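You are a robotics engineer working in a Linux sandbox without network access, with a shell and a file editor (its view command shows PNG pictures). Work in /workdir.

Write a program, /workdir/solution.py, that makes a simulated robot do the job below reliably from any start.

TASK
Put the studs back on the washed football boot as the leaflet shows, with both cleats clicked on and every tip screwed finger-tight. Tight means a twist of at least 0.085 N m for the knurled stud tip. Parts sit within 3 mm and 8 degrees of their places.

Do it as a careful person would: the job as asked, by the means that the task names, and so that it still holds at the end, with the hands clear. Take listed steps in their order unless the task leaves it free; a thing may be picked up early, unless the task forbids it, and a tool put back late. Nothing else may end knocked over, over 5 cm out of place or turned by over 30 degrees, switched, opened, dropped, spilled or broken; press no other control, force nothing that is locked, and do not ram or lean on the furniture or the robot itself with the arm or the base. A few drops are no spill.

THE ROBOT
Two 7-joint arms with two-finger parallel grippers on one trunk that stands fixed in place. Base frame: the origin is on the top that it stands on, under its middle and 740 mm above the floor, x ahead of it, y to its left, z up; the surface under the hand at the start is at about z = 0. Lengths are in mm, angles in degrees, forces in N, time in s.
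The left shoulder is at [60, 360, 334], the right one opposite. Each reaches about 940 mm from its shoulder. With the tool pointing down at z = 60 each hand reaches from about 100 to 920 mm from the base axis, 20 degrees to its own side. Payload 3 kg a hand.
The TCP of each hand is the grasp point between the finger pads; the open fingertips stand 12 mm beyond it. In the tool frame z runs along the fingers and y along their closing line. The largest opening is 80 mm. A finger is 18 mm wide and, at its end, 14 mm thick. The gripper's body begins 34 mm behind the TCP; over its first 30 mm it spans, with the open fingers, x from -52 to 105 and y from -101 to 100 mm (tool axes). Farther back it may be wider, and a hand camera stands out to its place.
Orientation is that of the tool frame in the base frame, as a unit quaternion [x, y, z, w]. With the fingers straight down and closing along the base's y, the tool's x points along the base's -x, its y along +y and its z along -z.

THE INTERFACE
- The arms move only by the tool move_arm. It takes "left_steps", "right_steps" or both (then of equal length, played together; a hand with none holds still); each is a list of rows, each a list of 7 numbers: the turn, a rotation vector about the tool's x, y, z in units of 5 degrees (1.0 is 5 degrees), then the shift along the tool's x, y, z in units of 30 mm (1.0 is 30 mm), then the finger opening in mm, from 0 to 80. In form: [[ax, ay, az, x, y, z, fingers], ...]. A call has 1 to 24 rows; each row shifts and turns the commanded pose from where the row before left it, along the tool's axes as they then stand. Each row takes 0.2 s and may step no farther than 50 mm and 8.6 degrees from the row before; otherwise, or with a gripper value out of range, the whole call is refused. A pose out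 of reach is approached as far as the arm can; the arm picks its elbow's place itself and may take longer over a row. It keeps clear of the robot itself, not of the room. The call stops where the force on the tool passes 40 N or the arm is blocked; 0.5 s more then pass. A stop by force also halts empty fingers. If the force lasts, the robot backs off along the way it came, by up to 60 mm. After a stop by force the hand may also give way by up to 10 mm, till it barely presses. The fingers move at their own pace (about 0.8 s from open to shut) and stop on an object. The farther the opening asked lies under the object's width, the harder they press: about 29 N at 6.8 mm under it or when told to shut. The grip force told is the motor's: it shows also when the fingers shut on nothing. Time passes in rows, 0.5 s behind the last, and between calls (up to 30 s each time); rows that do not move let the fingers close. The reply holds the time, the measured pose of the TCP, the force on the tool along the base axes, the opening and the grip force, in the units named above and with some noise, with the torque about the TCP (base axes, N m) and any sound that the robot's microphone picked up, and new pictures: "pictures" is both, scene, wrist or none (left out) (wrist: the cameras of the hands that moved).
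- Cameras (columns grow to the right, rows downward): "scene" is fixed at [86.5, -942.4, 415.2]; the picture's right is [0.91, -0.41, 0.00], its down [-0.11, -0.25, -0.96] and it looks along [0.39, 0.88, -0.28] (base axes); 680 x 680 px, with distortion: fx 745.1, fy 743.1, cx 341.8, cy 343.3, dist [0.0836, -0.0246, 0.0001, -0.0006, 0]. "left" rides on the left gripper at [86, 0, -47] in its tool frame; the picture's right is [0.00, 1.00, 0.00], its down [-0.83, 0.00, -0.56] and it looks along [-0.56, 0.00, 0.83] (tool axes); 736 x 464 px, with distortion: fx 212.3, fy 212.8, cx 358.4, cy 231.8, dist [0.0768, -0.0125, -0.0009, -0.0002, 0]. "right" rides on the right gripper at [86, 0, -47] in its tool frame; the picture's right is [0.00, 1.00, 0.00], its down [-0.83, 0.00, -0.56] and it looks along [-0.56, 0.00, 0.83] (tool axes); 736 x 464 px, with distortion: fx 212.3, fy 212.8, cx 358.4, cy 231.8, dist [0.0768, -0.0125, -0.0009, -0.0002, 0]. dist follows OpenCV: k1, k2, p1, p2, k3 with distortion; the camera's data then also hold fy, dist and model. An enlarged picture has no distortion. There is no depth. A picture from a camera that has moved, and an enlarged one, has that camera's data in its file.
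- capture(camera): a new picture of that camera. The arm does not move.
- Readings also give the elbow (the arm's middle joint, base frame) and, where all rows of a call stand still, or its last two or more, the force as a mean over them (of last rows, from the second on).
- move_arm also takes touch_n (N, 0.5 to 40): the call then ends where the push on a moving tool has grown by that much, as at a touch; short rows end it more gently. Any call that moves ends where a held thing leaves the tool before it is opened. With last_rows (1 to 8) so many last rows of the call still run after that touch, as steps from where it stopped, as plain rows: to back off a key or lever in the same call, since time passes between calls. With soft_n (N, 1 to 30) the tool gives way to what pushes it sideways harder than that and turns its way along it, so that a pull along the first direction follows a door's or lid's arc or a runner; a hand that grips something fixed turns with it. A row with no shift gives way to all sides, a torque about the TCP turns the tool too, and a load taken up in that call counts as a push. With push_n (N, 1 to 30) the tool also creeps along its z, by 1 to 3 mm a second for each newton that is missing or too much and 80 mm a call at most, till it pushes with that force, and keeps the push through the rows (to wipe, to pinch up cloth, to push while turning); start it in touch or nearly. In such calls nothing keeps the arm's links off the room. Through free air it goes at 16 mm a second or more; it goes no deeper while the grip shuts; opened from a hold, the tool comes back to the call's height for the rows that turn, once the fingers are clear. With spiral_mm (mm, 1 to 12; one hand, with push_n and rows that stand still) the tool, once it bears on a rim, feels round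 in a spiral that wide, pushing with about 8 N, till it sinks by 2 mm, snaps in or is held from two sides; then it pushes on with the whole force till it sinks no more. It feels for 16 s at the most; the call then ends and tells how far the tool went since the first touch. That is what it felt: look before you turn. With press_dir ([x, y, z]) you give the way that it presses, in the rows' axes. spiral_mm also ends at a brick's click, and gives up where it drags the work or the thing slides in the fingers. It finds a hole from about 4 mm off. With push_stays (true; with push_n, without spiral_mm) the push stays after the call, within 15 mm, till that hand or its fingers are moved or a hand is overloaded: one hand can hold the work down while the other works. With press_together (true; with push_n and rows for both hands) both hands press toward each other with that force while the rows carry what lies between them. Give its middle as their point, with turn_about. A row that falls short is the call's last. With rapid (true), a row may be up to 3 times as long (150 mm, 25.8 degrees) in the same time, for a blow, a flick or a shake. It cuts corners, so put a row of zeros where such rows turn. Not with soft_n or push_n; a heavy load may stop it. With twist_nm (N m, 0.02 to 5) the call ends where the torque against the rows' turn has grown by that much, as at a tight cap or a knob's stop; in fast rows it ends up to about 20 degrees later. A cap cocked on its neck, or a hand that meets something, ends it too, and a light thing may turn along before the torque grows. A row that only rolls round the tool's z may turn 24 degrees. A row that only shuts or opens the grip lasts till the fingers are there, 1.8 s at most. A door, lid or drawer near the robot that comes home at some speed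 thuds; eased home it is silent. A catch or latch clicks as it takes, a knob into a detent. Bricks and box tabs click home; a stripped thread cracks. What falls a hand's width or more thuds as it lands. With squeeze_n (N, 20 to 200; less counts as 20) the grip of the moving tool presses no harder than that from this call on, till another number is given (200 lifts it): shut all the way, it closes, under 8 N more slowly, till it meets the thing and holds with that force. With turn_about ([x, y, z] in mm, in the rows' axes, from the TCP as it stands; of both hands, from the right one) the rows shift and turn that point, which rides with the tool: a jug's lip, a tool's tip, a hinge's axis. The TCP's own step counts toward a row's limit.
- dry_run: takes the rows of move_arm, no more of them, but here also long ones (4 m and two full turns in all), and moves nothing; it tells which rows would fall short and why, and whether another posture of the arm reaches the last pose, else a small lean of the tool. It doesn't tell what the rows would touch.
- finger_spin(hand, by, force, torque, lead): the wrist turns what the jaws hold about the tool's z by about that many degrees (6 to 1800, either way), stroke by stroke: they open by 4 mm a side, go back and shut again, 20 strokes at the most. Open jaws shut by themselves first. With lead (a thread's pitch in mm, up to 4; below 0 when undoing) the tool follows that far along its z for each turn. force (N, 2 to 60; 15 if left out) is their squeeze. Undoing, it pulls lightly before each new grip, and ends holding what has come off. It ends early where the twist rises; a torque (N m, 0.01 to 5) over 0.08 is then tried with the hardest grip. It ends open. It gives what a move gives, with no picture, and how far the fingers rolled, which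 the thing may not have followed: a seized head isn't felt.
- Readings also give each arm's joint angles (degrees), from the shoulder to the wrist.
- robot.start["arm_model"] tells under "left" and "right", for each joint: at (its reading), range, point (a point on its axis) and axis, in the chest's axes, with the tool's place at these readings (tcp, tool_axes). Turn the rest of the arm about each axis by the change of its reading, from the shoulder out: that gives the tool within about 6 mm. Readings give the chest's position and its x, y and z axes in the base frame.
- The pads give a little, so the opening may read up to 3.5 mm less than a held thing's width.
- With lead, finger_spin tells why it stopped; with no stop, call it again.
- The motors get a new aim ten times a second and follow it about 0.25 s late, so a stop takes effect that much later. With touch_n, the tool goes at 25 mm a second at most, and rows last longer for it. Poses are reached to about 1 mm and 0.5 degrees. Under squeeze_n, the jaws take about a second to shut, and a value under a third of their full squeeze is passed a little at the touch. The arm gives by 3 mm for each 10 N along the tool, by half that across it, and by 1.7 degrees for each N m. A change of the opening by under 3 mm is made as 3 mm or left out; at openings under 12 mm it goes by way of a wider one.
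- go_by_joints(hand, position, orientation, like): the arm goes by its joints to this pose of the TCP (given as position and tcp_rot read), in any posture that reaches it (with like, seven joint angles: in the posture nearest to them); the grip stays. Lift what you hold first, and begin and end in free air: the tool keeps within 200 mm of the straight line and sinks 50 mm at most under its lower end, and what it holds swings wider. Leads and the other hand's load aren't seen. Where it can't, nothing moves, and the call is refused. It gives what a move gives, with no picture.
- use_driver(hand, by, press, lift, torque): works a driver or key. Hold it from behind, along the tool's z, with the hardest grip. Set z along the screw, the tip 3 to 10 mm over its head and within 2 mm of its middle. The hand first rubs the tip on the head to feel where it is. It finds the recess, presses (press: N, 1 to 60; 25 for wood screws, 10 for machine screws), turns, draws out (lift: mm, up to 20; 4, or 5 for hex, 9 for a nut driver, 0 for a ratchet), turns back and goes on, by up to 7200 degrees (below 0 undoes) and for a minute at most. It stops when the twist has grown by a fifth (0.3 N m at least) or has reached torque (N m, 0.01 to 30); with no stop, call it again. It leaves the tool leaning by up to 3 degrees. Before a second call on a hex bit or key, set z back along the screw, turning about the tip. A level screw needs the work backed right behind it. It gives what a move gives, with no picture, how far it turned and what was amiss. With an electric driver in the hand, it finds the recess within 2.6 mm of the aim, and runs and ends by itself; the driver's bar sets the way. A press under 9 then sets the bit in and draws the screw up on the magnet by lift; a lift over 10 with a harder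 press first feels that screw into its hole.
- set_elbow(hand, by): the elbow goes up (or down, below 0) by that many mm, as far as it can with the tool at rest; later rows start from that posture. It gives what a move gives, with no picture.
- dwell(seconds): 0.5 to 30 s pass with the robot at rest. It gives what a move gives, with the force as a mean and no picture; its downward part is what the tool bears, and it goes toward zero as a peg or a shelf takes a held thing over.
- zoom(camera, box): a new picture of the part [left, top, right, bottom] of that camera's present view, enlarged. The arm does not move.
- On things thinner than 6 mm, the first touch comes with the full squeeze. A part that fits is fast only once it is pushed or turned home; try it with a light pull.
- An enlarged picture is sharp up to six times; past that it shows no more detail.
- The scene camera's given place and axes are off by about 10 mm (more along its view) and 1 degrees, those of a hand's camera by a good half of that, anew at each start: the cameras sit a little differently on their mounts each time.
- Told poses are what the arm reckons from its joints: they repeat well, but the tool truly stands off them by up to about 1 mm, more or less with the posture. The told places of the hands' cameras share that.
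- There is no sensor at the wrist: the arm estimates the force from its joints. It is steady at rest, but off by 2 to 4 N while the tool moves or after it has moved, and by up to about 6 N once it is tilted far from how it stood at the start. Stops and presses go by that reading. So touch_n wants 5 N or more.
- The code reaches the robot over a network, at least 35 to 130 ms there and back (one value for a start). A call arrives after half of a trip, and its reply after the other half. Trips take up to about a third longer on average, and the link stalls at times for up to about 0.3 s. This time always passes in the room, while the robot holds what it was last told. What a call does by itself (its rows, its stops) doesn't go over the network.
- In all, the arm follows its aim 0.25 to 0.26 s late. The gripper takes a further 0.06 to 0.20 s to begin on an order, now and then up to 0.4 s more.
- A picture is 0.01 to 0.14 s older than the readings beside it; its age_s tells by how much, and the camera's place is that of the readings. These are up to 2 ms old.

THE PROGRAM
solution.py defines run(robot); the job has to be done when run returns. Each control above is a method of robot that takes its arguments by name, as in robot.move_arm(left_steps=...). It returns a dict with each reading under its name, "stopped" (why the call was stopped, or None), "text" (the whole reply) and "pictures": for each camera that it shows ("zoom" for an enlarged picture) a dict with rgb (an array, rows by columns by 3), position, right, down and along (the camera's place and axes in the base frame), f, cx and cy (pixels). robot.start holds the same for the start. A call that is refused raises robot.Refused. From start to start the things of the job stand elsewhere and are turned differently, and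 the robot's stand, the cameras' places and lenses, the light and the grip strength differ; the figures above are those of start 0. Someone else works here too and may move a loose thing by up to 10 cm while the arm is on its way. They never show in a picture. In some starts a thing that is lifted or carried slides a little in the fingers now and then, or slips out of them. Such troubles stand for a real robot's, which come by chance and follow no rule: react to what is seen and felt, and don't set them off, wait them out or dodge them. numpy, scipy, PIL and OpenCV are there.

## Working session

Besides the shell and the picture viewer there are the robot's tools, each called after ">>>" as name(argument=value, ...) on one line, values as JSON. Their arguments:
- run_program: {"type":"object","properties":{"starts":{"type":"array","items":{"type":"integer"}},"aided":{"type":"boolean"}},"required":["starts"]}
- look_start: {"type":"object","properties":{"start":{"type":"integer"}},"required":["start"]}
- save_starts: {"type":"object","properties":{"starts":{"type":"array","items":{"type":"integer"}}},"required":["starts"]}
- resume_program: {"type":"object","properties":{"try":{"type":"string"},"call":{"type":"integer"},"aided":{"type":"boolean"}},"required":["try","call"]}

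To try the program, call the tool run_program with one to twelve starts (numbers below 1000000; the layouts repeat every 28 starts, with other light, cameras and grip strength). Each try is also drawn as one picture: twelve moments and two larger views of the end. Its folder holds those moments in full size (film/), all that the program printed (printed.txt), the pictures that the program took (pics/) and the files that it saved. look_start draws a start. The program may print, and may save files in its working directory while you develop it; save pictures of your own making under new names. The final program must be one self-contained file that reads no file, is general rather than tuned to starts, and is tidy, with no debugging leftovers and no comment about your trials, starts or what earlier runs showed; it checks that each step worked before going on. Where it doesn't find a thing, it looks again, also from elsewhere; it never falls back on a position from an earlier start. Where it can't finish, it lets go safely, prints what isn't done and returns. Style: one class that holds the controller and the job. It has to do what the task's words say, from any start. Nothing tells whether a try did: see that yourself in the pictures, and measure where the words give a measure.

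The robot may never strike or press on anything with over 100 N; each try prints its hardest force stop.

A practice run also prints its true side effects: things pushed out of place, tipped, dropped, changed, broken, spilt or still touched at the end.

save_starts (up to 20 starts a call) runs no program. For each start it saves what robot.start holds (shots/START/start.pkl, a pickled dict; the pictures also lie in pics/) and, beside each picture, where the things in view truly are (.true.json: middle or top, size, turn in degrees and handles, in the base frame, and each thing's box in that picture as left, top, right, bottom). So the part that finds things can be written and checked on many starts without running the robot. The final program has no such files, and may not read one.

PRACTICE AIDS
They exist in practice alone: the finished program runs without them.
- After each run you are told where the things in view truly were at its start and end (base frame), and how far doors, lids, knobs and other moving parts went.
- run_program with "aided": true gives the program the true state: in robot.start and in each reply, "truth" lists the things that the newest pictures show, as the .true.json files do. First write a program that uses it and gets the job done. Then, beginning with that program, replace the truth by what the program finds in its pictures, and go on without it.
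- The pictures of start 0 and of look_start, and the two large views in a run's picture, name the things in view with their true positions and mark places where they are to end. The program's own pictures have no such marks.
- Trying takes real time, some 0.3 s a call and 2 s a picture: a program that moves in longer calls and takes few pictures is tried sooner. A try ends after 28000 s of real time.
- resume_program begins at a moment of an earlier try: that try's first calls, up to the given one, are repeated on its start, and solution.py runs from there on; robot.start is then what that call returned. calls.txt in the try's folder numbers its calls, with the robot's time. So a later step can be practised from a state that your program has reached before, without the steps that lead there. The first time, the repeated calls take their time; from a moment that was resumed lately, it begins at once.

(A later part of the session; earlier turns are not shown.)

```bash
cd /workdir && sed -n 380,880p job.py
```

```text
        return (np.array(self.state[f"{hand}_position"], float),
                Rotation.from_quat(self.state[f"{hand}_tcp_rot"]).as_matrix())

    def call(self, control, **arguments):
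        """Runs a control that moves the robot, keeps its readings, and notices a snap or a part that slips out."""
        self.state = getattr(self.robot, control)(**arguments)
        self.snapped |= any(line.startswith("heard") and ("snap" in line or "click" in line)
                            for line in self.state["text"].splitlines())
        for hand, held in self.held.items():
            if held and self.state[f"{hand}_width"] < 6:
                self.held[hand] = None
                self.lost.append(self.pose(hand)[0])
                raise Trouble(f"the {NAMES[held['kind']]} slipped out of the fingers")
        return self.state

    def route(self, hand, goal):
        """Postures that lead to the goal through free air: two trees grow toward each other from the journey's ends."""
        ends = np.array([self.joints(hand), goal])
        end_gaps = self.free_air(hand, ends)

        def farthest(first, second):
            path = np.linspace(first, second, int(abs(second - first).max() / 2.5) + 2)
            near_ends = end_gaps - 2 + margin / 50 * np.maximum(abs(path[:, None] - ends).max(2) - 5, 0)
            for start in range(0, len(path), 12):
                tight = self.free_air(hand, path[start:start + 12]) < np.minimum(near_ends[start:start + 12].min(1), margin)
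                if tight.any():
                    return path[max(start + tight.argmax() - 2, 0)]
            return second

        def grown(tree, aim):
            branch = min(tree, key=lambda branch: np.linalg.norm((branch[-1] - aim) * [1, 1, 1, 1, 1, 1, 0.3]))
            tree.append(branch + [farthest(branch[-1], aim)])
            return tree[-1]

        dice = np.random.default_rng(len(self.failed))
        for margin, rounds in ((25, 80), (14, 200), (8, 400)):
            trees = [[ends[0]]], [[ends[1]]]
            for step in range(rounds):
                side = step % 2
                joints = trees[side][max(dice.integers(len(trees[side]), size=2))][-1]
                if step < 5:
                    aim = self.shifted(hand, ends[side], [0, 80, 80, 200, 200][step] * UP, np.eye(3)) if step else ends[0]
                elif dice.uniform() < 0.6:
                    spin = Rotation.from_rotvec(dice.normal(0, 8, 3), degrees=True).as_matrix()
                    aim = self.shifted(hand, joints, dice.normal([10, 0, 50], 30), spin)
                else:
                    aim = joints + dice.normal(0, dice.choice([6, 15, 30]), 7) + dice.uniform(0, 0.6) * (PARKED - joints)
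                here = grown(trees[side], np.clip(aim, *(self.limits[hand] + [4, -4]).T))
                there = grown(trees[1 - side], here[-1])
                if (here[-1] == there[-1]).all():
                    nodes = (here[:-1] + there[::-1])[::1 - 2 * side]
                    chain = [0]
                    while chain[-1] < len(nodes) - 1:
                        chain.append(next((far for far in range(len(nodes) - 1, chain[-1] + 1, -1)
                                           if farthest(nodes[chain[-1]], nodes[far]) is nodes[far]), chain[-1] + 1))
                    return [nodes[k] for k in chain[1:]]
        raise Trouble(f"there is no free way for the {hand} arm")

    def shifted(self, hand, joints, shift, spin):
        """The nearest posture in which the tool is shifted and turned so, or else the same posture."""
        _, _, tcp, axes = self.links(hand, joints)
        options = self.postures(hand, tcp[0] + shift, spin @ axes[6][0])
        return options[np.linalg.norm(options - joints, axis=1).argmin()] if len(options) else joints

    def travel(self, hand, goal):
        """Takes the arm to a posture, in legs short enough to keep to the planned line."""
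        start = self.joints(hand)
        for node in self.route(hand, goal):
            legs = int(np.ceil((abs(node - start) / [50, 50, 50, 50, 70, 70, 110]).max()))
            for joints in np.linspace(start, node, legs + 1)[1:]:
                _, _, tcp, axes = self.links(hand, np.linspace(self.joints(hand), joints, 25)[1:])
                try:
                    self.call("go_by_joints", hand=hand, position=tcp[-1].tolist(), like=joints.tolist(),
                              orientation=Rotation.from_matrix(axes[6][-1]).as_quat().tolist())
                except self.robot.Refused:
                    self.sweep(hand, zip(tcp, axes[6]))
                if self.state["stopped"] or np.linalg.norm(self.pose(hand)[0] - tcp[-1]) > 10:
                    raise Trouble(f"the {hand} arm was held up on its way")
            start = node

    def sweep(self, hand, poses, **options):
        """Moves the tool through the poses, from where it is measured to be."""
        here, now = self.pose(hand)
        rows = []
        for place, axes in poses:
            spin = Rotation.from_matrix(now.T @ axes).as_rotvec(degrees=True)
            rows.append([*spin / 5, *now.T @ (place - here) / 30, self.opening[hand]])
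            here, now = place, axes
        if self.call("move_arm", **{f"{hand}_steps": np.array(rows).tolist()}, **options)["stopped"] and not options:
            raise Trouble(f"the {hand} hand met something")

    def glide(self, hand, place, axes=None, step=30.0, **options):
        """Moves the tool in a straight line."""
        here, now = self.pose(hand)
        spin = Rotation.from_matrix(now.T @ (now if axes is None else axes)).as_rotvec(degrees=True)
        count = int(np.clip(np.ceil(max(np.linalg.norm(place - here) / step, np.linalg.norm(spin) / 6)), 1, 24))
        self.sweep(hand, [(here + share * (place - here), now @ Rotation.from_rotvec(share * spin, degrees=True).as_matrix())
                          for share in np.arange(1, count + 1) / count], **options)

    def fingers(self, hand, opening, **options):
        """Opens or shuts the fingers and tells the opening that they reach."""
        self.opening[hand] = float(opening)
        self.call("move_arm", **{f"{hand}_steps": [[0.0] * 6 + [float(opening)]] * 2}, **options)
        return self.state[f"{hand}_width"]

    def best_posture(self, hand, place, axes, clearance=15.0):
        """The easiest posture for a pose that keeps its distance, with its strain, or None."""
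        options = self.postures(hand, place, axes)
        if len(options):
            options = options[np.argsort(self.strain(hand, options))][::max(1, len(options) // 40)]
            gaps = self.arm_clearance(hand, options, self.parked(self.other(hand), place))
            costs = np.where(gaps > clearance, self.strain(hand, options) + np.clip(1 - gaps / 50, 0, 1), np.inf)
            if np.isfinite(costs.min()):
                return options[costs.argmin()], costs.min()
        return None

    def parked(self, hand, work):
        """The posture of an idle arm: it leans back, and turns its narrow side to work that is near its base."""
        x, y = (work - self.shoulder[hand])[:2]
        heading = np.clip(MIRROR[hand][0] * np.degrees(np.arctan2(y, x)), -35, 90) if np.hypot(x, y) < 330 else 0
        return np.r_[heading, PARKED[1:6], np.clip(self.joints(hand)[6], -120, 60)]

    def park(self, hand, work):
        """Takes an arm out of the way of the other arm's work at a place."""
        if abs(self.joints(hand) - self.parked(hand, work))[:6].max() > 6:
            self.travel(hand, self.parked(hand, work))

    # ------------------------------------------------------------------ cameras

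    def lens_in_tool(self, hand):
        """A hand camera's data, with its told place and axes in the tool frame."""
        picture = self.state["pictures"][hand]
        place, axes = self.pose(hand)
        return {**picture, "hand": hand, "position": (picture["position"] - place) @ axes,
                **{key: picture[key] @ axes for key in ("right", "down", "along")}}

    def lens_at(self, hand, place, axes):
        """A hand camera's data for a pose of the tool."""
        lens = self.lens[hand]
        return {**lens, "position": place + axes @ lens["position"],
                **{key: axes @ lens[key] for key in ("right", "down", "along")}}

    def viewpoint(self, picture, mount=None):
        """Where a picture was truly taken from: its told place and axes, corrected by the mount's error."""
        mount = self.mount[picture["hand"]] if mount is None else mount
        axes = np.array([picture["right"], picture["down"], picture["along"]]).T
        return picture["position"] + axes @ mount[:3], axes @ Rotation.from_rotvec(mount[3:], degrees=True).as_matrix()

    def project(self, picture, points, mount=None):
        """Pixels of points; those behind the camera or far outside its view come out far off the picture."""
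        place, axes = self.viewpoint(picture, mount)
        seen = (points - place) @ axes
        flat = seen[..., :2] / np.maximum(seen[..., 2:], 1e-3)
        if "dist" in picture:
            k1, k2, p1, p2 = picture["dist"][:4]
            square = np.minimum((flat ** 2).sum(-1, keepdims=True), 4.5)
            flat = flat * (1 + k1 * square + k2 * square ** 2 + 2 * np.clip(flat, -2, 2) @ [[p2], [p1]]) + square * [p2, p1]
        return np.clip(flat * [picture["f"], picture.get("fy", picture["f"])] + [picture["cx"], picture["cy"]], -9e3, 9e3)

    @staticmethod
    def within(picture, pixels, border=0):
        return ((pixels >= border) & (pixels <= np.subtract(picture["rgb"].shape[1::-1], 1 + border))).all(-1)

    def photograph(self, hand, box=None):
        """A picture of a hand's camera, or of a box in its view, without the camera's colour cast."""
        reply = self.robot.capture(camera=hand) if box is None else self.robot.zoom(camera=hand, box=box)
        picture, = reply["pictures"].values()
        return {**picture, "rgb": picture["rgb"] / self.tint[hand], "hand": hand, "opening": self.opening[hand],
                "arms": {h: self.joints(h) for h in HANDS}}

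    def zoom(self, hand, points, margin):
        """An enlarged picture that shows the points with a margin around them."""
        lens = self.lens_at(hand, *self.pose(hand))
        corners = np.reshape(points, (-1, 1, 3)) + margin * np.vstack([np.eye(3), -np.eye(3)])
        pixels = self.project(lens, corners.reshape(-1, 3))
        full = np.array(lens["rgb"].shape[1::-1], float)
        size = full * np.clip((np.ptp(pixels, axis=0) / full).max(), 1 / 6, 1)
        corner = np.clip((pixels.min(0) + pixels.max(0) - size) / 2, 0, full - size)
        return self.photograph(hand, np.r_[corner, corner + size].astype(int).tolist())

    def in_sight(self, picture, points):
        """Which points lie in the picture and are hidden neither by the room nor by the arms."""
        shown = self.within(picture, self.project(picture, points), 16)
        ends = points[shown]
        sight = self.viewpoint(picture)[0] - ends
        rays = ends[:, None] + sight[:, None] * np.linspace(0, 0.9, 45)[:, None] ** 1.5
        lens = self.lens[picture["hand"]]
        in_tool = -sight @ self.viewpoint(picture)[1] @ [lens["right"], lens["down"], lens["along"]]
        gaps = [self.room_distance(rays).min(1), self.stud_distance(rays).min(1),
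                *(self.base_distance(h, rays).min(1) for h in HANDS),
                np.where(abs(in_tool[:, 1]) < -in_tool[:, 0] * (picture["opening"] / 2 + 26) / 77,
                         in_tool[:, 2] + 0.85 * in_tool[:, 0], 1)]
        for hand, joints in picture["arms"].items():
            balls, radii = (self.arm_balls if hand == picture["hand"] else self.all_balls)(hand, joints)
            offsets = balls - ends[:, None]
            shares = np.clip(np.einsum("nki,ni->nk", offsets, sight) / (sight ** 2).sum(1, keepdims=True), 0, 0.9)
            gaps.append((np.linalg.norm(offsets - shares[..., None] * sight[:, None], axis=-1) - radii).min(1))
        shown[shown] = np.minimum.reduce(gaps) > 0
        return shown

    def sight_map(self, picture, grid):
        """Which points of a fine grid are in sight."""
        coarse = self.in_sight(picture, grid[3::6, 3::6]).astype(np.uint8)
        return cv2.resize(coarse, grid.shape[1::-1], interpolation=cv2.INTER_NEAREST) > 0

    @staticmethod
    def level_grid(middle, half, pitch):
        """A level grid of points about a middle; its rows run along y and its columns along x."""
        xs, ys = (np.arange(-round(h / pitch), round(h / pitch) + 1) * pitch for h in np.broadcast_to(half, 2))
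        return np.stack([*np.meshgrid(xs, ys), np.zeros((len(ys), len(xs)))], axis=-1) + middle

    def sample(self, picture, grid, image=None):
        """The picture's colours, or the values of an image made from it, at a grid of points."""
        image = (picture["rgb"] if image is None else image).astype(np.float32)
        pixels = self.project(picture, grid).astype(np.float32)
        return cv2.remap(image, pixels, None, cv2.INTER_LINEAR, borderMode=cv2.BORDER_REPLICATE)

    def vantage(self, hand, target, distances, yaws, tilts, raised=0.0):
        """The easiest posture, or None, in which the target shows so many degrees over the picture's middle."""
        lens, found = self.lens[hand], []
        sight = self.turn(1, raised) @ lens["along"]
        for distance, yaw, tilt in itertools.product(distances, yaws, tilts):
            axes = self.attitude(yaw, tilt)
            posture = self.best_posture(hand, target - axes @ (lens["position"] + distance * sight), axes)
            if posture and self.free_air(hand, posture[0])[0] > 15:
                found.append(posture)
        return min(found, key=lambda posture: posture[1])[0] if found else None

    def look_down(self, hand, target, heights):
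        """Brings a hand's camera about straight over the target, and tells whether it could."""
        self.park(self.other(hand), target)
        posture = self.vantage(hand, target, heights, (0, 180, -25, 25, 155, 205), (14, 22), raised=15)
        if posture is not None:
            self.travel(hand, posture)
            self.call("dwell", seconds=0.5)
        return posture is not None

    # ------------------------------------------------------------------ the boot and the leaflet

    @staticmethod
    def greenness(rgb):
        red, green, blue = np.moveaxis(rgb.astype(np.float32), -1, 0)
        return (green - np.maximum(red, blue)) / (green + 12)

    @staticmethod
    def likeness(image, pattern):
        """Normalised correlation with an image of values from 0 to 1. A faint weave makes blank areas score 0."""
        weave = 0.02 * (np.indices(image.shape).sum(0) % 2)
        return cv2.matchTemplate(np.float32(image + weave), np.float32(pattern), cv2.TM_CCOEFF_NORMED)

    def spot_boot(self, picture):
        """The boot's (x, y, yaw) from the green patch of its sole and the brass on it, or None."""
        def brass(pose):
            windows = [self.sample(picture, self.level_grid(bush, 8, 1.0)) for bush in self.placed(BUSHES, pose)]
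< truncated lines 255-262 >
...0.6 * size[0] * size[1]:
                yaw = (turned + 90 * (size[0] < size[1])) % 180 - 90
                return np.array(max((x, y, yaw), (x, y, yaw + 180), key=brass))
        return None

    def spot_leaflet(self, picture):
        """The leaflet's (x, y, yaw) from the pattern of its green drawings, or None."""
        green = np.clip((self.greenness(picture["rgb"]) - 0.03) / 0.09, 0, 1)
        slant = np.array([[0, 1, 0], [np.cos(LEAFLET_LEAN), 0, np.sin(LEAFLET_LEAN)], [0, 0, 0]])
        pose, quality = np.array([490.0, -100, 0]), 0.0
        for pitch, ahead, aside, swing in ((8, 200, 480, 24), (3, 15, 24, 4)):
            face = self.level_grid([0, 120, 0], (216, 120), pitch)[..., None, :2]
            pattern = np.linalg.norm((face - DRAWINGS[:, :2]) / DRAWINGS[:, 2:], axis=-1).min(-1) < 1
            strip = self.level_grid([0, 120, 0], (216 + aside, 120), pitch) @ slant
            found = []
            for shift in itertools.product(range(-ahead, ahead + 1, pitch), [0], np.arange(-swing, swing + 1, pitch / 3)):
                seen = self.sample(picture, self.placed(strip, pose + shift), green)
                match = self.likeness(seen, pattern)[0]
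                foot = self.placed(np.array([0, pitch * match.argmax() - aside, 0]), pose + shift)
                found.append((match.max(), *foot[:2], pose[2] + shift[2]))
            quality, *pose = max(found)
            pose = np.array(pose)
        return pose if quality > 0.48 else None

    def get_bearings(self, hand):
        """Finds the camera's colour cast, the boot and the leaflet from high above; then calibrates the camera."""
        for x, y in ((310, -40), (380, -180), (330, 140), (250, -100)):
            if not self.look_down(hand, np.array([x, y, 0.0]), (480, 520)):
                continue
            picture = self.photograph(hand)
            table = self.level_grid([280, 0, 5], (180, 450), 8)
            grey = np.median(self.sample(picture, table)[self.in_sight(picture, table)], axis=0)
            self.tint[hand] *= grey / grey.mean()
            picture["rgb"] /= grey / grey.mean()
            boot = self.spot_boot(picture)
            if self.leaflet is None:
                self.leaflet = self.spot_leaflet(picture)
            if boot is not None and self.leaflet is not None:
                self.boot = boot
                self.calibrate(hand)
                self.boot = self.sole[hand][:3].copy()
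                leaflet = self.spot_leaflet(picture)
                self.leaflet = self.leaflet if leaflet is None else leaflet
                return
        raise Trouble(f"the {hand} camera does not find the boot and the leaflet")

    def bush_ring(self, picture, near, reach, collared=False):
        """Where a bush's brass ring shows in the level plane through near, with the match's quality.

        Inside a collar the ring's outer edge takes on the collar's colour, so there its hole is matched.
        """
        pitch = 0.15
        red, green, _ = np.moveaxis(self.sample(picture, self.level_grid(near, reach + 6.9, pitch)), -1, 0)
        brass = np.clip(((red - green) / (red + green + 10) - 0.01) / 0.08, 0, 1)
        radius = np.linalg.norm(self.level_grid([0, 0, 0], 6.9, pitch), axis=-1)
        if collared:
            ring, hole = np.interp(radius, [2.3, 2.8, 3.5, 4.2], [0, 1, 1, 0]), np.interp(radius, [2.1, 2.6], [1, 0])
            match = cv2.matchTemplate(brass, np.float32(ring / ring.sum() - hole / hole.sum()), cv2.TM_CCORR)
        else:
            match = self.likeness(brass, np.interp(radius, [2.8, 3.1, 4.8, 5.1], [0, 1, 1, 0]))
        row, column = np.add(np.unravel_index(match[1:-1, 1:-1].argmax(), np.subtract(match.shape, 2)), 1)
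        peak = [index + 0.5 * (a - c) / min(a - 2 * b + c, -1e-6) for index, (a, b, c) in
                ((column, match[row, column - 1:column + 2]), (row, match[row - 1:row + 2, column]))]
        return near + np.r_[(np.array(peak) - (len(match) - 1) / 2) * pitch, 0], match[row, column]

    def on_sole(self, hand, points, sole=None):
        """Points of the boot's frame as this arm reckons them."""
        sole = self.sole[hand] if sole is None else sole
        return self.placed(points, sole) + sole[3] * UP

    def calibrate(self, hand):
        """Looks at the bushes from several sides to find both the sole's pose and the camera's mount."""
        self.sole[hand] = np.r_[self.boot, 0.0]
        middle = self.on_sole(hand, BUSHES.mean(0))
        heading = np.degrees(np.arctan2(*(middle - self.shoulder[hand])[1::-1]))
        sightings, views = [], 0
        for distance, swing, tilt in ((0, 0, 0), (150, -70, 25), (150, 0, 0), (150, 80, 35), (330, 160, 20), (150, 160, 5),
                                      (150, 110, -10), (150, 30, 40)):
            if distance:
                yaws = heading + MIRROR[hand][0] * (swing + np.array([-15, 0, 15]))
                posture = self.vantage(hand, middle, distance + np.array([0, 30, 65]), yaws, (tilt - 8, tilt, tilt + 8))
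                if posture is None:
                    continue
                self.travel(hand, posture)
                self.call("dwell", seconds=0.5)
            before = len(sightings)
            for group in (BUSHES[:2], BUSHES[2:]):
                picture = self.zoom(hand, self.on_sole(hand, group), 20)
                for bush in group:
                    ring, quality = self.bush_ring(picture, self.on_sole(hand, bush), 14 if views < 4 else 5)
                    if quality > 0.55:
                        sightings.append((picture, bush, self.project(picture, ring), views))
            if len(sightings) >= before + 3:
                views += 1
                error = self.adjust(hand, sightings)
                if views >= 5 and error < 0.2:
                    return
            else:
                del sightings[before:]
        if views < 4 or error > 0.4:
            del self.sole[hand]
            raise Trouble(f"the {hand} camera does not make out the bushes")

    def adjust(self, hand, sightings):
        """Fits the mount and the sole's pose to sighted bushes and tells the usual miss in mm."""
        views = sightings[-1][3] + 1

        def misses(values):
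            mount, sole, wobble = values[:6], values[6:10], values[10:].reshape(views, 3)
            seen = [(self.project(picture, self.on_sole(hand, bush, sole) + wobble[view], mount) - pixel) * 170 / picture["f"]
                    for picture, bush, pixel, view in sightings]
            return np.r_[np.ravel(seen) / 0.07, wobble.ravel() / 0.25, mount / [8, 8, 8, 1, 1, 1], sole[3] / 0.8]

        fit = least_squares(misses, np.r_[self.mount[hand], self.sole[hand], np.zeros(3 * views)], loss="soft_l1", f_scale=2)
        self.mount[hand], self.sole[hand] = fit.x[:6], fit.x[6:10]
        return 0.07 * np.median(abs(fit.fun[:2 * len(sightings)]))

    # ------------------------------------------------------------------ outlines of the turned parts

    def outline(self, picture, part, jaws=None):
        """Points (from its middle) and tangents of the edges that a part shows; jaws may hide some of them."""
        profile, middle, axis = SHAPES[part["kind"]]["profile"], part["at"], part["axis"]
        eye = self.viewpoint(picture)[0] - middle
        toward = self.unit(eye - (eye @ axis) * axis + 1e-6 * np.cross(axis, [0.6, 0.8, 0]))
        frame = np.array([toward, np.cross(axis, toward), axis])
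        eye = frame @ eye
        points, tangents = [], []
        for radius, level in profile[profile[:, 0] > 0]:
            angles = np.linspace(0, 2 * np.pi, int(7 * radius), endpoint=False)
            points.append(np.c_[radius * np.cos(angles), radius * np.sin(angles), np.full(len(angles), level)])
            tangents.append(np.c_[-np.sin(angles), np.cos(angles), 0 * angles])
        for (r0, h0), (r1, h1) in zip(profile, profile[1:]):
            cosine = (r0 + (r1 - r0) * (eye[2] - h0) / (h1 - h0)) / max(eye[0], 1e-6) if h1 > h0 else 2
            for sine in np.sqrt(1 - cosine ** 2) * np.array([1, -1]) if abs(cosine) < 1 else ():
                ends = np.array([[r0 * cosine, r0 * sine, h0], [r1 * cosine, r1 * sine, h1]])
                points.append(np.linspace(*ends, int((h1 - h0) / 0.9) + 2)[1:-1])
                tangents.append(np.tile(self.unit(ends[1] - ends[0]), (len(points[-1]), 1)))
        points, tangents = np.vstack(points), np.vstack(tangents)
        sight = points[:, None] + self.unit(eye - points)[:, None] * np.arange(0.4, 20, 0.5)[:, None]
        cells = np.clip(np.stack([sight[..., 2] + 10, np.hypot(sight[..., 0], sight[..., 1])]) * 20, 0, 399).astype(int)
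        section = cv2.fillPoly(np.zeros((400, 400), np.uint8), [np.round((profile + [0, 10]) * 20).astype(np.int32)], 1)
        hidden = cv2.erode(section, np.ones((5, 5)))[cells[0], cells[1]].any(1)
        if jaws is not None:
            place, axes, opening = jaws
            x, y, z = np.moveaxis((sight @ frame + middle - place) @ axes, -1, 0)
            hidden |= ((abs(x) < 10) & (z < FINGERTIP + 0.7) & (abs(abs(y) - opening / 2 - 7) < 7.9)).any(1)
        return points[~hidden] @ frame, tangents[~hidden] @ frame

    def edges_in(self, picture, points, tangents):
        """Pixels and normals of edge points."""
        pixels, ahead = self.project(picture, np.array([points, points + 0.1 * tangents]))
        return pixels, self.unit(ahead - pixels)[:, ::-1] * [1, -1]

    def scale_at(self, picture, point):
        """Pixels to the millimetre at a point."""
        place, axes = self.viewpoint(picture)
        return picture["f"] / max((point - place) @ axes[:, 2], 1.0)

    def cut_out(self, picture, point, radius, scale):
        """The part of an enlarged picture around a point, at no more than so many pixels to the millimetre."""
        factor = min(1.0, scale / self.scale_at(picture, point))
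        rgb = cv2.resize(picture["rgb"], None, fx=factor, fy=factor, interpolation=cv2.INTER_AREA)
        half = int(1.3 * radius * factor * self.scale_at(picture, point)) + 1
        left, top = np.round(factor * self.project(picture, point)) - half
        rgb = cv2.warpAffine(rgb, np.array([[1, 0, -left], [0, 1, -top]]), (2 * half, 2 * half), borderMode=cv2.BORDER_REPLICATE)
        return {**picture, "rgb": rgb, "f": picture["f"] * factor,
                "cx": (picture["cx"] + 0.5) * factor - 0.5 - left, "cy": (picture["cy"] + 0.5) * factor - 0.5 - top}

    @staticmethod
    def slopes(rgb, blur):
        """Colour gradients across and down a picture, as shares of the brightness."""
        smooth = np.log(cv2.GaussianBlur(rgb.astype(np.float32), (0, 0), blur) + 20)
        return [cv2.Sobel(smooth, cv2.CV_32F, dx, 1 - dx) * blur / 8 for dx in (1, 0)]

    @staticmethod
    def edge_strength(across, down, normals):
        """From 0 to 1, how well gradients bear out edges with these normals."""
        with_normal = np.linalg.norm(across * normals[..., :1] + down * normals[..., 1:], axis=-1)
        with_edge = np.linalg.norm(across * normals[..., 1:] - down * normals[..., :1], axis=-1)
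        clear = np.maximum(with_normal - with_edge, 0)
        return clear / (clear + 0.04)

    def search(self, picture, guesses, reach, jaws=None, plane=np.eye(3)[:2]):
        """Each guess moved, within reach in a plane, to where its outline fits best; the best comes first."""
        shifts = self.level_grid([0, 0, 0], reach, 0.35).reshape(-1, 3)[:, :2]
        shifts = shifts[np.linalg.norm(shifts, axis=1) <= reach] @ plane
        picture = self.cut_out(picture, guesses[0]["at"], reach + 16, 3.5)
        across, down = self.slopes(picture["rgb"], 1.1)
        maps = [self.edge_strength(across, down, np.array([np.cos(a), np.sin(a)])) for a in np.arange(12) * np.pi / 12]
        border = 20
        maps = np.pad(np.array(maps, np.float32), [(0, 0), (border, border), (border, border)])
        moved = self.project(picture, guesses[0]["at"] + shifts) - self.project(picture, guesses[0]["at"])
        span = int(abs(moved).max()) + 2
        columns, rows = np.round(moved).astype(int).T + span
        found = []
        for guess in guesses:
            points, tangents = self.outline(picture, guess, jaws)
            pixels, normals = self.edges_in(picture, points + guess["at"], tangents)
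            total = np.zeros((2 * span + 1, 2 * span + 1), np.float32)
            bins = np.round(np.arctan2(normals[:, 1], normals[:, 0]) * 12 / np.pi).astype(int) % 12
            for (column, row), facing in zip(np.round(pixels).astype(int) + border - span, bins):
                window = maps[facing, max(row, 0):row + len(total), max(column, 0):column + len(total)]
                if window.shape == total.shape:
                    total += window
            score = total[rows, columns] / max(len(pixels), 20)
            found.append({**guess, "at": guess["at"] + shifts[score.argmax()], "fit": score.max()})
        return sorted(found, key=lambda part: -part["fit"])

    def refine(self, picture, part, play, hinge=None, jaws=None):
        """The part's pose fitted finely; play holds its likely shifts as rows, and it may turn about the hinge."""
        freedoms = 3 + (hinge is not None)
        values, sizes = np.zeros(freedoms), np.linalg.norm(play, axis=1)

        def posed(values):
            spin = Rotation.from_rotvec(np.zeros(3) if hinge is None else hinge * values[3] * 8, degrees=True)
            return part["at"] + values[:3] @ self.unit(play), spin.as_matrix()

        def fit(values):
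            middle, spin = posed(values)
            pixels, normals = self.edges_in(picture, middle + points @ spin.T, tangents @ spin.T)
            across, down = (cv2.remap(slope, pixels[None].astype(np.float32), None, cv2.INTER_LINEAR)[0] for slope in slopes)
            return self.edge_strength(across, down, normals).mean()

        for blur in (0.3, 0.15):
            middle, spin = posed(values)
            points, tangents = np.array(self.outline(picture, {**part, "at": middle, "axis": spin @ part["axis"]}, jaws)) @ spin
            if len(points) < 10:
                return {**part, "fit": 0.0}
            slopes = self.slopes(picture["rgb"], max(0.9, blur * self.scale_at(picture, middle)))
            simplex = np.vstack([values, values + 1.5 * blur * np.eye(freedoms)])
            values = minimize(lambda v: 0.01 * ((v[:3] / sizes) ** 2).sum() - fit(v), values, method="Nelder-Mead",
                              options={"initial_simplex": simplex, "xatol": 0.02, "fatol": 1e-3}).x
        middle, spin = posed(values)
        return {**part, "at": middle, "axis": spin @ part["axis"], "fit": fit(values)}

    # ------------------------------------------------------------------ the survey of the table

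    def table_grid(self, level, pitch):
        return self.level_grid([self.boot[0] / 2 + 210, self.boot[1], level], (self.boot[0] / 2 + 190, 590), pitch)
```

```bash
cd /workdir && sed -n 78,122p job.py; echo ......; sed -n 880,1180p job.py
```

```text
            "tilts": (0, 51, 90, 135, 180), "grip": 1.5, "fingertips": 6.8, "width": 12.6},
}


class Trouble(Exception):
    """A step did not work."""


class BootJob:
    """The controller of both arms and the job."""

    def __init__(self, robot):
        self.robot = robot
        self.state = robot.start
        model = robot.start["arm_model"]
        self.shoulder = {h: np.add(robot.start["chest position"], model[h]["point"][1]) for h in HANDS}
        self.limits = {h: np.array(model[h]["range"], float) for h in HANDS}
        self.opening = dict.fromkeys(HANDS, 80.0)
        self.mount = {h: np.zeros(6) for h in HANDS}
        self.lens = {h: self.lens_in_tool(h) for h in HANDS}
        self.tint = {h: np.ones(3, np.float32) for h in HANDS}
        self.sole = {}
        self.boot = None
        self.leaflet = None
        self.boards = {}
        self.loose = []
        self.blanks = []
        self.lost = []
        self.failed = []
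        self.memo = {}
        self.done = {}
        self.snapped = False
        self.underway = None
        self.held = dict.fromkeys(HANDS)
        self.inside = dict.fromkeys(HANDS)
        self.shell = self.gripper_shell()
        self.hulls = self.hull_planes(SECTIONS[:6]), self.hull_planes(SECTIONS[5:])

    # ------------------------------------------------------------------ geometry

    @staticmethod
    def turn(axis, degrees):
        """Rotation matrices about the axis 0, 1 or 2, for an angle or an array of angles."""
        angle = np.radians(np.asarray(degrees, float))
        i, j = (axis + 1) % 3, (axis + 2) % 3
......

    @staticmethod
    def hues(rgb):
        """Masks of the blue, the orange, the wooden and the colourless pixels."""
        red, green, blue = np.moveaxis(np.log(rgb + 6), -1, 0)
        return {"cleat": blue - red > 0.55, "orange": red - green > 0.5,
                "wood": (red - blue > 0.3) & (red - green > 0.06), "grey": abs(red - blue) < 0.25}

    def tiles(self, spot):
        """Enlarged pictures of the table around a spot, by whichever hand can look down on it."""
        for hand in sorted(self.sole, key=lambda h: abs(np.linalg.norm((spot - self.shoulder[h])[:2]) - 480)):
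            if self.look_down(hand, spot, (400, 440)):
                return [self.photograph(hand, [left, top, left + 250, top + 157]) for top in (24, 165) for left in (121, 355)]
        return []

    def find_boards(self, pictures):
        """Notes the poses of the boards that the pictures show in full."""
        grid = self.table_grid(0, 1.0)
        sights = [self.sight_map(picture, grid + 15 * UP) for picture in pictures]
        for name, (length, width, height, _) in BOARDS.items():
            votes = sum(shown & self.hues(self.sample(picture, grid))["wood"] & self.hues(self.sample(picture, grid + height * UP))["wood"]
                        for picture, shown in zip(pictures, sights))
            wood = cv2.morphologyEx((votes > 0.5 * sum(sights)).astype(np.uint8), cv2.MORPH_OPEN, np.ones((5, 5)))
            for contour in cv2.findContours(wood, cv2.RETR_EXTERNAL, cv2.CHAIN_APPROX_NONE)[0]:
                middle, size, turned = cv2.minAreaRect(contour)
                if abs(max(size) - length) < 12 and abs(min(size) - width) < 12:
                    self.boards[name] = np.r_[grid[0, 0, :2] + middle, turned + 90 * (size[0] < size[1])]

    def ground(self, point):
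        """The level that a part at this place stands on."""
        for pose, size in self.slabs():
            if (abs(self.local(point, pose)[:2]) < np.divide(size[:2], 2)).all():
                return size[3]
        return 0.0

    def round_spots(self, picture):
        """Places where the picture has edges all around, as a small part has, each with its roundness."""
        pitch = 0.8
        grid = self.table_grid(12, pitch)
        shown = self.sight_map(picture, grid)
        if not shown.any():
            return []
        left, top, width, height = cv2.boundingRect(shown.astype(np.uint8))
        grid, shown = (whole[max(top - 15, 0):top + height + 15, max(left - 15, 0):left + width + 15] for whole in (grid, shown))
        across, down = self.slopes(self.sample(picture, grid), 1.5)
        sides = []
        for normal in np.exp(2j * np.pi * np.arange(12) / 12):
            spoke = np.zeros((27, 27), np.uint8)
            for step in np.arange(4.5, 10, 0.4) * normal / pitch:
                spoke[13 + round(step.imag), 13 + round(step.real)] = 1
            strength = self.edge_strength(across, down, np.array([normal.real, normal.imag]))
            sides.append(cv2.dilate(strength, spoke, borderValue=0))
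        roundness = cv2.GaussianBlur(np.sort(sides, axis=0)[1:7].mean(0), (0, 0), 2)
        peaks = shown & (roundness > 0.47) & (roundness == cv2.dilate(roundness, np.ones((21, 21))))
        return zip(grid[peaks], roundness[peaks])

    def stances(self, kind, spot, step):
        """The ways in which a part can rest at a spot, the upright one first."""
        axes = [self.turn(2, heading) @ self.turn(1, tilt) @ UP for tilt in SHAPES[kind]["tilts"]
                for heading in (range(0, 360, step) if tilt % 180 else [0])]
        return [self.resting(kind, spot, axis) for axis in axes]

    def resting(self, kind, spot, axis):
        """A part with this axis that rests on the ground at a spot."""
        part = {"kind": kind, "at": np.r_[spot[:2], 0.0], "axis": axis}
        return {**part, "at": part["at"] + (self.ground(spot) - self.underside(part)) * UP}

    @staticmethod
    def underside(part):
        """The height of a part's lowest point."""
        radius, level = SHAPES[part["kind"]]["profile"].T
        upright = part["axis"][2]
        return part["at"][2] + (level * upright - radius * np.sqrt(max(1 - upright ** 2, 0))).min()

    @staticmethod
    def tilt_of(part):
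        return int(round(np.degrees(np.arccos(np.clip(part["axis"][2], -1, 1)))))

    def kinds_at(self, picture, spot):
        """The kinds of part that the colours around a spot allow."""
        shares = {name: mask.mean() for name, mask in self.hues(self.sample(picture, self.level_grid(spot, 8, 0.6))).items()}
        return [kind for kind in ("cleat", "orange") if shares[kind] > 0.15] or ["tip", "white"] * int(shares["grey"] > 0.2)

    def parts_in(self, picture):
        """The parts that a picture from high above shows. It can't tell how they rest, so they count as upright."""
        eye = self.viewpoint(picture)[0]
        found = []
        for spot, roundness in self.round_spots(picture):
            on_bolt = np.linalg.norm(self.placed(BOLTS, self.boot) - spot, axis=1).min() < 13
            spot = spot + (eye - spot) * (self.ground(spot) + 7 - spot[2]) / (eye[2] - spot[2])
            guesses = [part for kind in self.kinds_at(picture, spot) for part in self.stances(kind, spot, 45)]
            if guesses and not on_bolt:
                best = max(self.search(picture, guesses, 10), key=lambda part: part["fit"] - self.tilt_of(part) % 180 / 900
                           * (part["kind"] != "tip"))
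                if best["fit"] > 0.4:
                    found.append({**self.resting(best["kind"], best["at"], UP), "merit": best["fit"] + roundness})
        return found

    def survey(self, spots):
        """Looks down at the table around the spots and brings the lists of boards and parts up to date."""
        pictures = [picture for spot in spots for picture in self.tiles(np.r_[spot[:2], 0])]
        self.find_boards(pictures)
        around = 15 * np.array([[1, 1, 0], [1, -1, 0], [-1, 1, 0], [-1, -1, 0]])
        unseen = [part for part in self.loose if not any(self.in_sight(p, part["at"] + around).all() for p in pictures)]
        found = sorted(unseen + [part for picture in pictures for part in self.parts_in(picture)], key=lambda p: -p["merit"])
        self.loose = []
        for part in found:
            others = self.loose + self.blanks * int(part["merit"] < 1.35)
            if all(np.linalg.norm((part["at"] - other["at"])[:2]) > 15 for other in others):
                self.loose.append(part)

    def examine(self, hand, part):
        """Looks closely at a listed part and lists it anew. Tells what it is and how it rests, or None if it is gone."""
        picture = self.zoom(hand, part["at"], 24)
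        self.loose = [known for known in self.loose if known is not part]
        guesses = [guess for kind in self.kinds_at(picture, part["at"]) for guess in self.stances(kind, part["at"], 12)]
        if not guesses:
            return None
        ranked = self.search(picture, guesses, 12)
        likeliest = {(guess["kind"], self.tilt_of(guess)): guess for guess in ranked[::-1]}
        picture = self.cut_out(picture, part["at"], 24, 8)
        best = max((self.refine(picture, guess, np.diag([3, 3, 0.1]), UP if self.tilt_of(guess) % 180 else None)
                    for guess in ranked[1:6] + list(likeliest.values())), key=lambda fitted: fitted["fit"])
        if best["fit"] < 0.36:
            return None
        self.loose.append({**self.resting(best["kind"], best["at"], best["axis"]), "merit": 2.0})
        return self.loose[-1]

    # ------------------------------------------------------------------ ways in and out

    def leeway(self, places, axes, opening, spare):
        """The hand's least distances, at each place, to the tall things and to the table and the low things."""
        points = self.hand_points(opening) @ axes.T + places[:, None]
        tall = np.minimum.reduce([self.room_distance(points), *(self.base_distance(h, points) for h in HANDS)]).min(1)
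        low = np.full(points.shape[:2], 30.0)
        low[points[..., 2] < 50] = self.low_distance(points[points[..., 2] < 50], spare)
        return tall, np.minimum(low.min(1), points[:, :len(self.shell), 2].min(1) - 2)

    @staticmethod
    def crampedness(tall, low):
        return 10 * np.exp(-tall.min() / 4) + 4 * np.exp(-low.min() / 2.5)

    @staticmethod
    def way_out(place, axes):
        """Places that lead a little up from a pose, and then back along the tool."""
        return np.array([place] + [place + 8 * UP - back * axes[:, 2] for back in range(0, 170, 14)])

    def way_in(self, place, axes, opening, spare):
        """The way between free air and a pose near the table, with its cost, or None.

        The shapes of the tall things are drawn with some spare, which the way may use up.
        """
        places = self.way_out(place, axes)
        for count in (1, len(places)):
            tall, low = self.leeway(places[:count], axes, opening, spare)
            if tall[:5].min() < -4 or low[:5].min() < 0:
                return None
        free = np.logical_and.accumulate((tall >= min(*tall[:5], 6)) & (low >= min(*low[:5], 3)))
        return {"places": places[free], "axes": axes, "opening": opening, "room": np.minimum(tall, low + 8)[free],
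                "cost": self.crampedness(tall[free], low[free])}

    def reach(self, hand, way):
        """The plan for an arm to come in along a way from the roomiest place on it that it can follow, or None."""
        posture = self.best_posture(hand, way["places"][0], way["axes"], clearance=8)
        if posture is None:
            return None
        chain = self.follow(hand, posture[0], [(place, way["axes"]) for place in way["places"][1:]])
        gaps = self.arm_clearance(hand, chain, self.parked(self.other(hand), way["places"][0]))
        room = np.minimum(np.minimum(way["room"][:len(chain)], gaps), 28)[np.logical_and.accumulate(gaps > 8)]
        if room[4:].max(initial=0) < 9:
            return None
        door = 4 + (room - 0.5 * np.arange(len(room)))[4:].argmax()
        alike = sum(plan["hand"] == hand and np.linalg.norm(plan["places"][0] - way["places"][0]) < 30
                    and self.angle_between(plan["axes"], way["axes"]) < 30 for plan in self.failed)
        return {**way, "hand": hand, "places": way["places"][:door + 1], "inmost": chain[0], "door": chain[door],
                "cost": way["cost"] + posture[1] + (28 - room[door]) / 20 + 2 * alike}

    def best_plan(self, hand, ways):
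        """The cheapest plan along any of the ways, or None."""
        best = None
        for way in sorted(filter(None, ways), key=lambda way: way["cost"]):
            if best and best["cost"] < way["cost"] + 0.3:
                break
            best = min(filter(None, (best, self.reach(hand, way))), key=lambda plan: plan["cost"], default=None)
        return best

    def enter(self, plan):
        """Brings the tool in along a plan, till it is a short way from the end."""
        hand, self.underway = plan["hand"], plan
        self.park(self.other(hand), plan["places"][0])
        self.travel(hand, plan["door"])
        self.inside[hand] = plan
        self.glide(hand, plan["places"][4], plan["axes"])

    def leave(self, hand):
        """Takes the tool back out into free air."""
        plan = self.inside[hand]
        if plan:
            self.ease(hand)
            place = self.pose(hand)[0]
            if place[2] < plan["places"][1][2]:
                self.glide(hand, place + 9 * UP)
            self.glide(hand, plan["places"][-1])
            self.inside[hand] = None

    def ease(self, hand):
        """Backs off upward till the tool no longer presses."""
        for _ in range(3):
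            push = self.state[f"{hand}_ft_force"][2]
            if push > 5:
                self.glide(hand, self.pose(hand)[0] + 0.33 * push * UP)

    def settle(self, hand, place, axes=None):
        """Moves the tool to a pose in free air, and trims what the joints' friction leaves."""
        for _ in range(4):
            self.glide(hand, place, axes)
            if np.linalg.norm((self.pose(hand)[0] - place)[:2]) < 0.35:
                break

    def feel_down(self, hand, level):
        """Lowers the tool to a level or till it touches."""
        self.glide(hand, np.r_[self.pose(hand)[0][:2], level], step=2, touch_n=6)

    # ------------------------------------------------------------------ gripping and regripping

    def in_tool(self, part, place, axes):
        return {**part, "at": (part["at"] - place) @ axes, "axis": part["axis"] @ axes}

    def in_room(self, held, place, axes):
        return {**held, "at": place + axes @ held["at"], "axis": axes @ held["axis"]}

    @staticmethod
    def lean_of(held):
        """The tilt of the tool at which a held part stands upright."""
        return np.degrees(np.arctan2(held["axis"][0], -held["axis"][2]))

    @staticmethod
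    def pad_depth(axes, opening):
        """How far the open fingers' lowest corner lies under the TCP."""
        corners = np.array([[-9, 0, 10], [-7, 0, FINGERTIP], [7, 0, FINGERTIP], [9, 0, 10]])
        return -(corners @ axes[2]).min() + abs(axes[2, 1]) * (opening / 2 + 14)

    def grip_pose(self, part, grip):
        """The tool's pose and opening for a grip on a part's round body, and how far along the pads the body lies.

        A grip is (yaw, tilt, bank, aside, depth); the last two put the body in the pads' grooves or beside them.
        """
        shape, axes, (aside, depth) = SHAPES[part["kind"]], self.attitude(*grip[:3]), grip[3:]
        opening = shape["width"] + 8
        place = part["at"] + shape["grip"] * part["axis"] - aside * axes[:, 0]
        level = self.underside(part) + (1.2 if depth else shape["fingertips"]) + self.pad_depth(axes, opening)
        depth = max((place[2] - level) / axes[2, 2], depth)
        return place - depth * axes[:, 2], axes, opening, depth

    def grip_way(self, part, grip):
        """The way in for a grip, if the hand has room and its camera sees the part on the way, else None."""
        place, axes, opening, depth = self.grip_pose(part, grip)
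        way = self.way_in(place, axes, opening, part["at"]) if depth < 11.3 else None
        if way is None:
            return None
        sight = np.linspace(part["at"] + 2 * UP, self.lens_at("left", way["places"][4], axes)["position"], 40)[1:]
        if min(self.room_distance(sight).min(), self.low_distance(sight, part["at"]).min()) < 1:
            return None
        return {**way, "part": part, "grip": np.array(grip, float), "held": self.in_tool(part, place, axes)}

    def polished(self, part, grip, rounds, dice):
        """A grip that is changed in small random steps to be less cramped, with its cost."""
        low, high = np.array([[grip[0] - 15, -38, -10, -6, 8.5], [grip[0] + 15, 64, 10, 6, 10.5]])
        best = np.inf, grip
        for step in range(rounds):
            grip = np.clip(best[1] + dice.normal(0, [6, 4, 3, 1.5, 0.7]) * dice.uniform() * bool(step), low, high)
            place, axes, opening, depth = self.grip_pose(part, grip)
            tall, beside = self.leeway(self.way_out(place, axes)[[0, 1, 3]], axes, opening, part["at"])
            cost = self.crampedness(tall, beside) * np.exp(max(depth - 11, 0) + max(0.3 - beside.min(), 0) + abs(grip[2]) / 25)
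            best = min(best, (cost, grip), key=lambda option: option[0])
        return best

    def grips(self, part, tilts=TILTS):
        """Plans to grip a part: the roomy ones, by how nearly upright they hold it, and then the cramped ones."""
        if self.tilt_of(part) % 180:
            heading = np.degrees(np.arctan2(*part["axis"][1::-1]))
            groups = [[(yaw, tilt, 0, np.clip(-tilt / 6, -2, 2), 9)] for yaw in (heading, heading + 180) for tilt in tilts]
        else:
            groups = [[(yaw, tilt, 0, aside, 9) for yaw in range(0, 360, 8) for aside in (-5.5, 5.5)] for tilt in tilts]
            groups = [[(yaw, 0, 0, 0, 0) for yaw in range(0, 360, 8)]] * (self.tilt_of(part) == 0) + groups
        groups.sort(key=lambda group: abs(self.lean_of({"axis": part["axis"] @ self.attitude(*group[0][:2])})))
        cramped = []
        for group in groups:
            ways = [self.grip_way(part, grip) for grip in group]
            plans = sorted(filter(None, (self.best_plan(hand, ways) for hand in self.sole)), key=lambda plan: plan["cost"])
            yield from (plan for plan in plans if plan["cost"] < ROOMY)
            cramped += [plan for plan in plans if plan["cost"] >= ROOMY]
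        if tilts is TILTS:
            dice, seeds = np.random.default_rng(0), {}
            for _, grip in sorted((self.polished(part, grip, 1, dice) for group in groups for grip in group), key=lambda o: o[0]):
                seeds.setdefault((grip[0] // 24, grip[1] // 16), grip)
            ways = [self.grip_way(part, self.polished(part, grip, 150, dice)[1]) for grip in list(seeds.values())[:16]]
            cramped += filter(None, (self.reach(hand, way) for way in ways if way for hand in self.sole))
            yield from sorted(cramped, key=lambda plan: plan["cost"])

    def straight_grip(self, part, hands):
```

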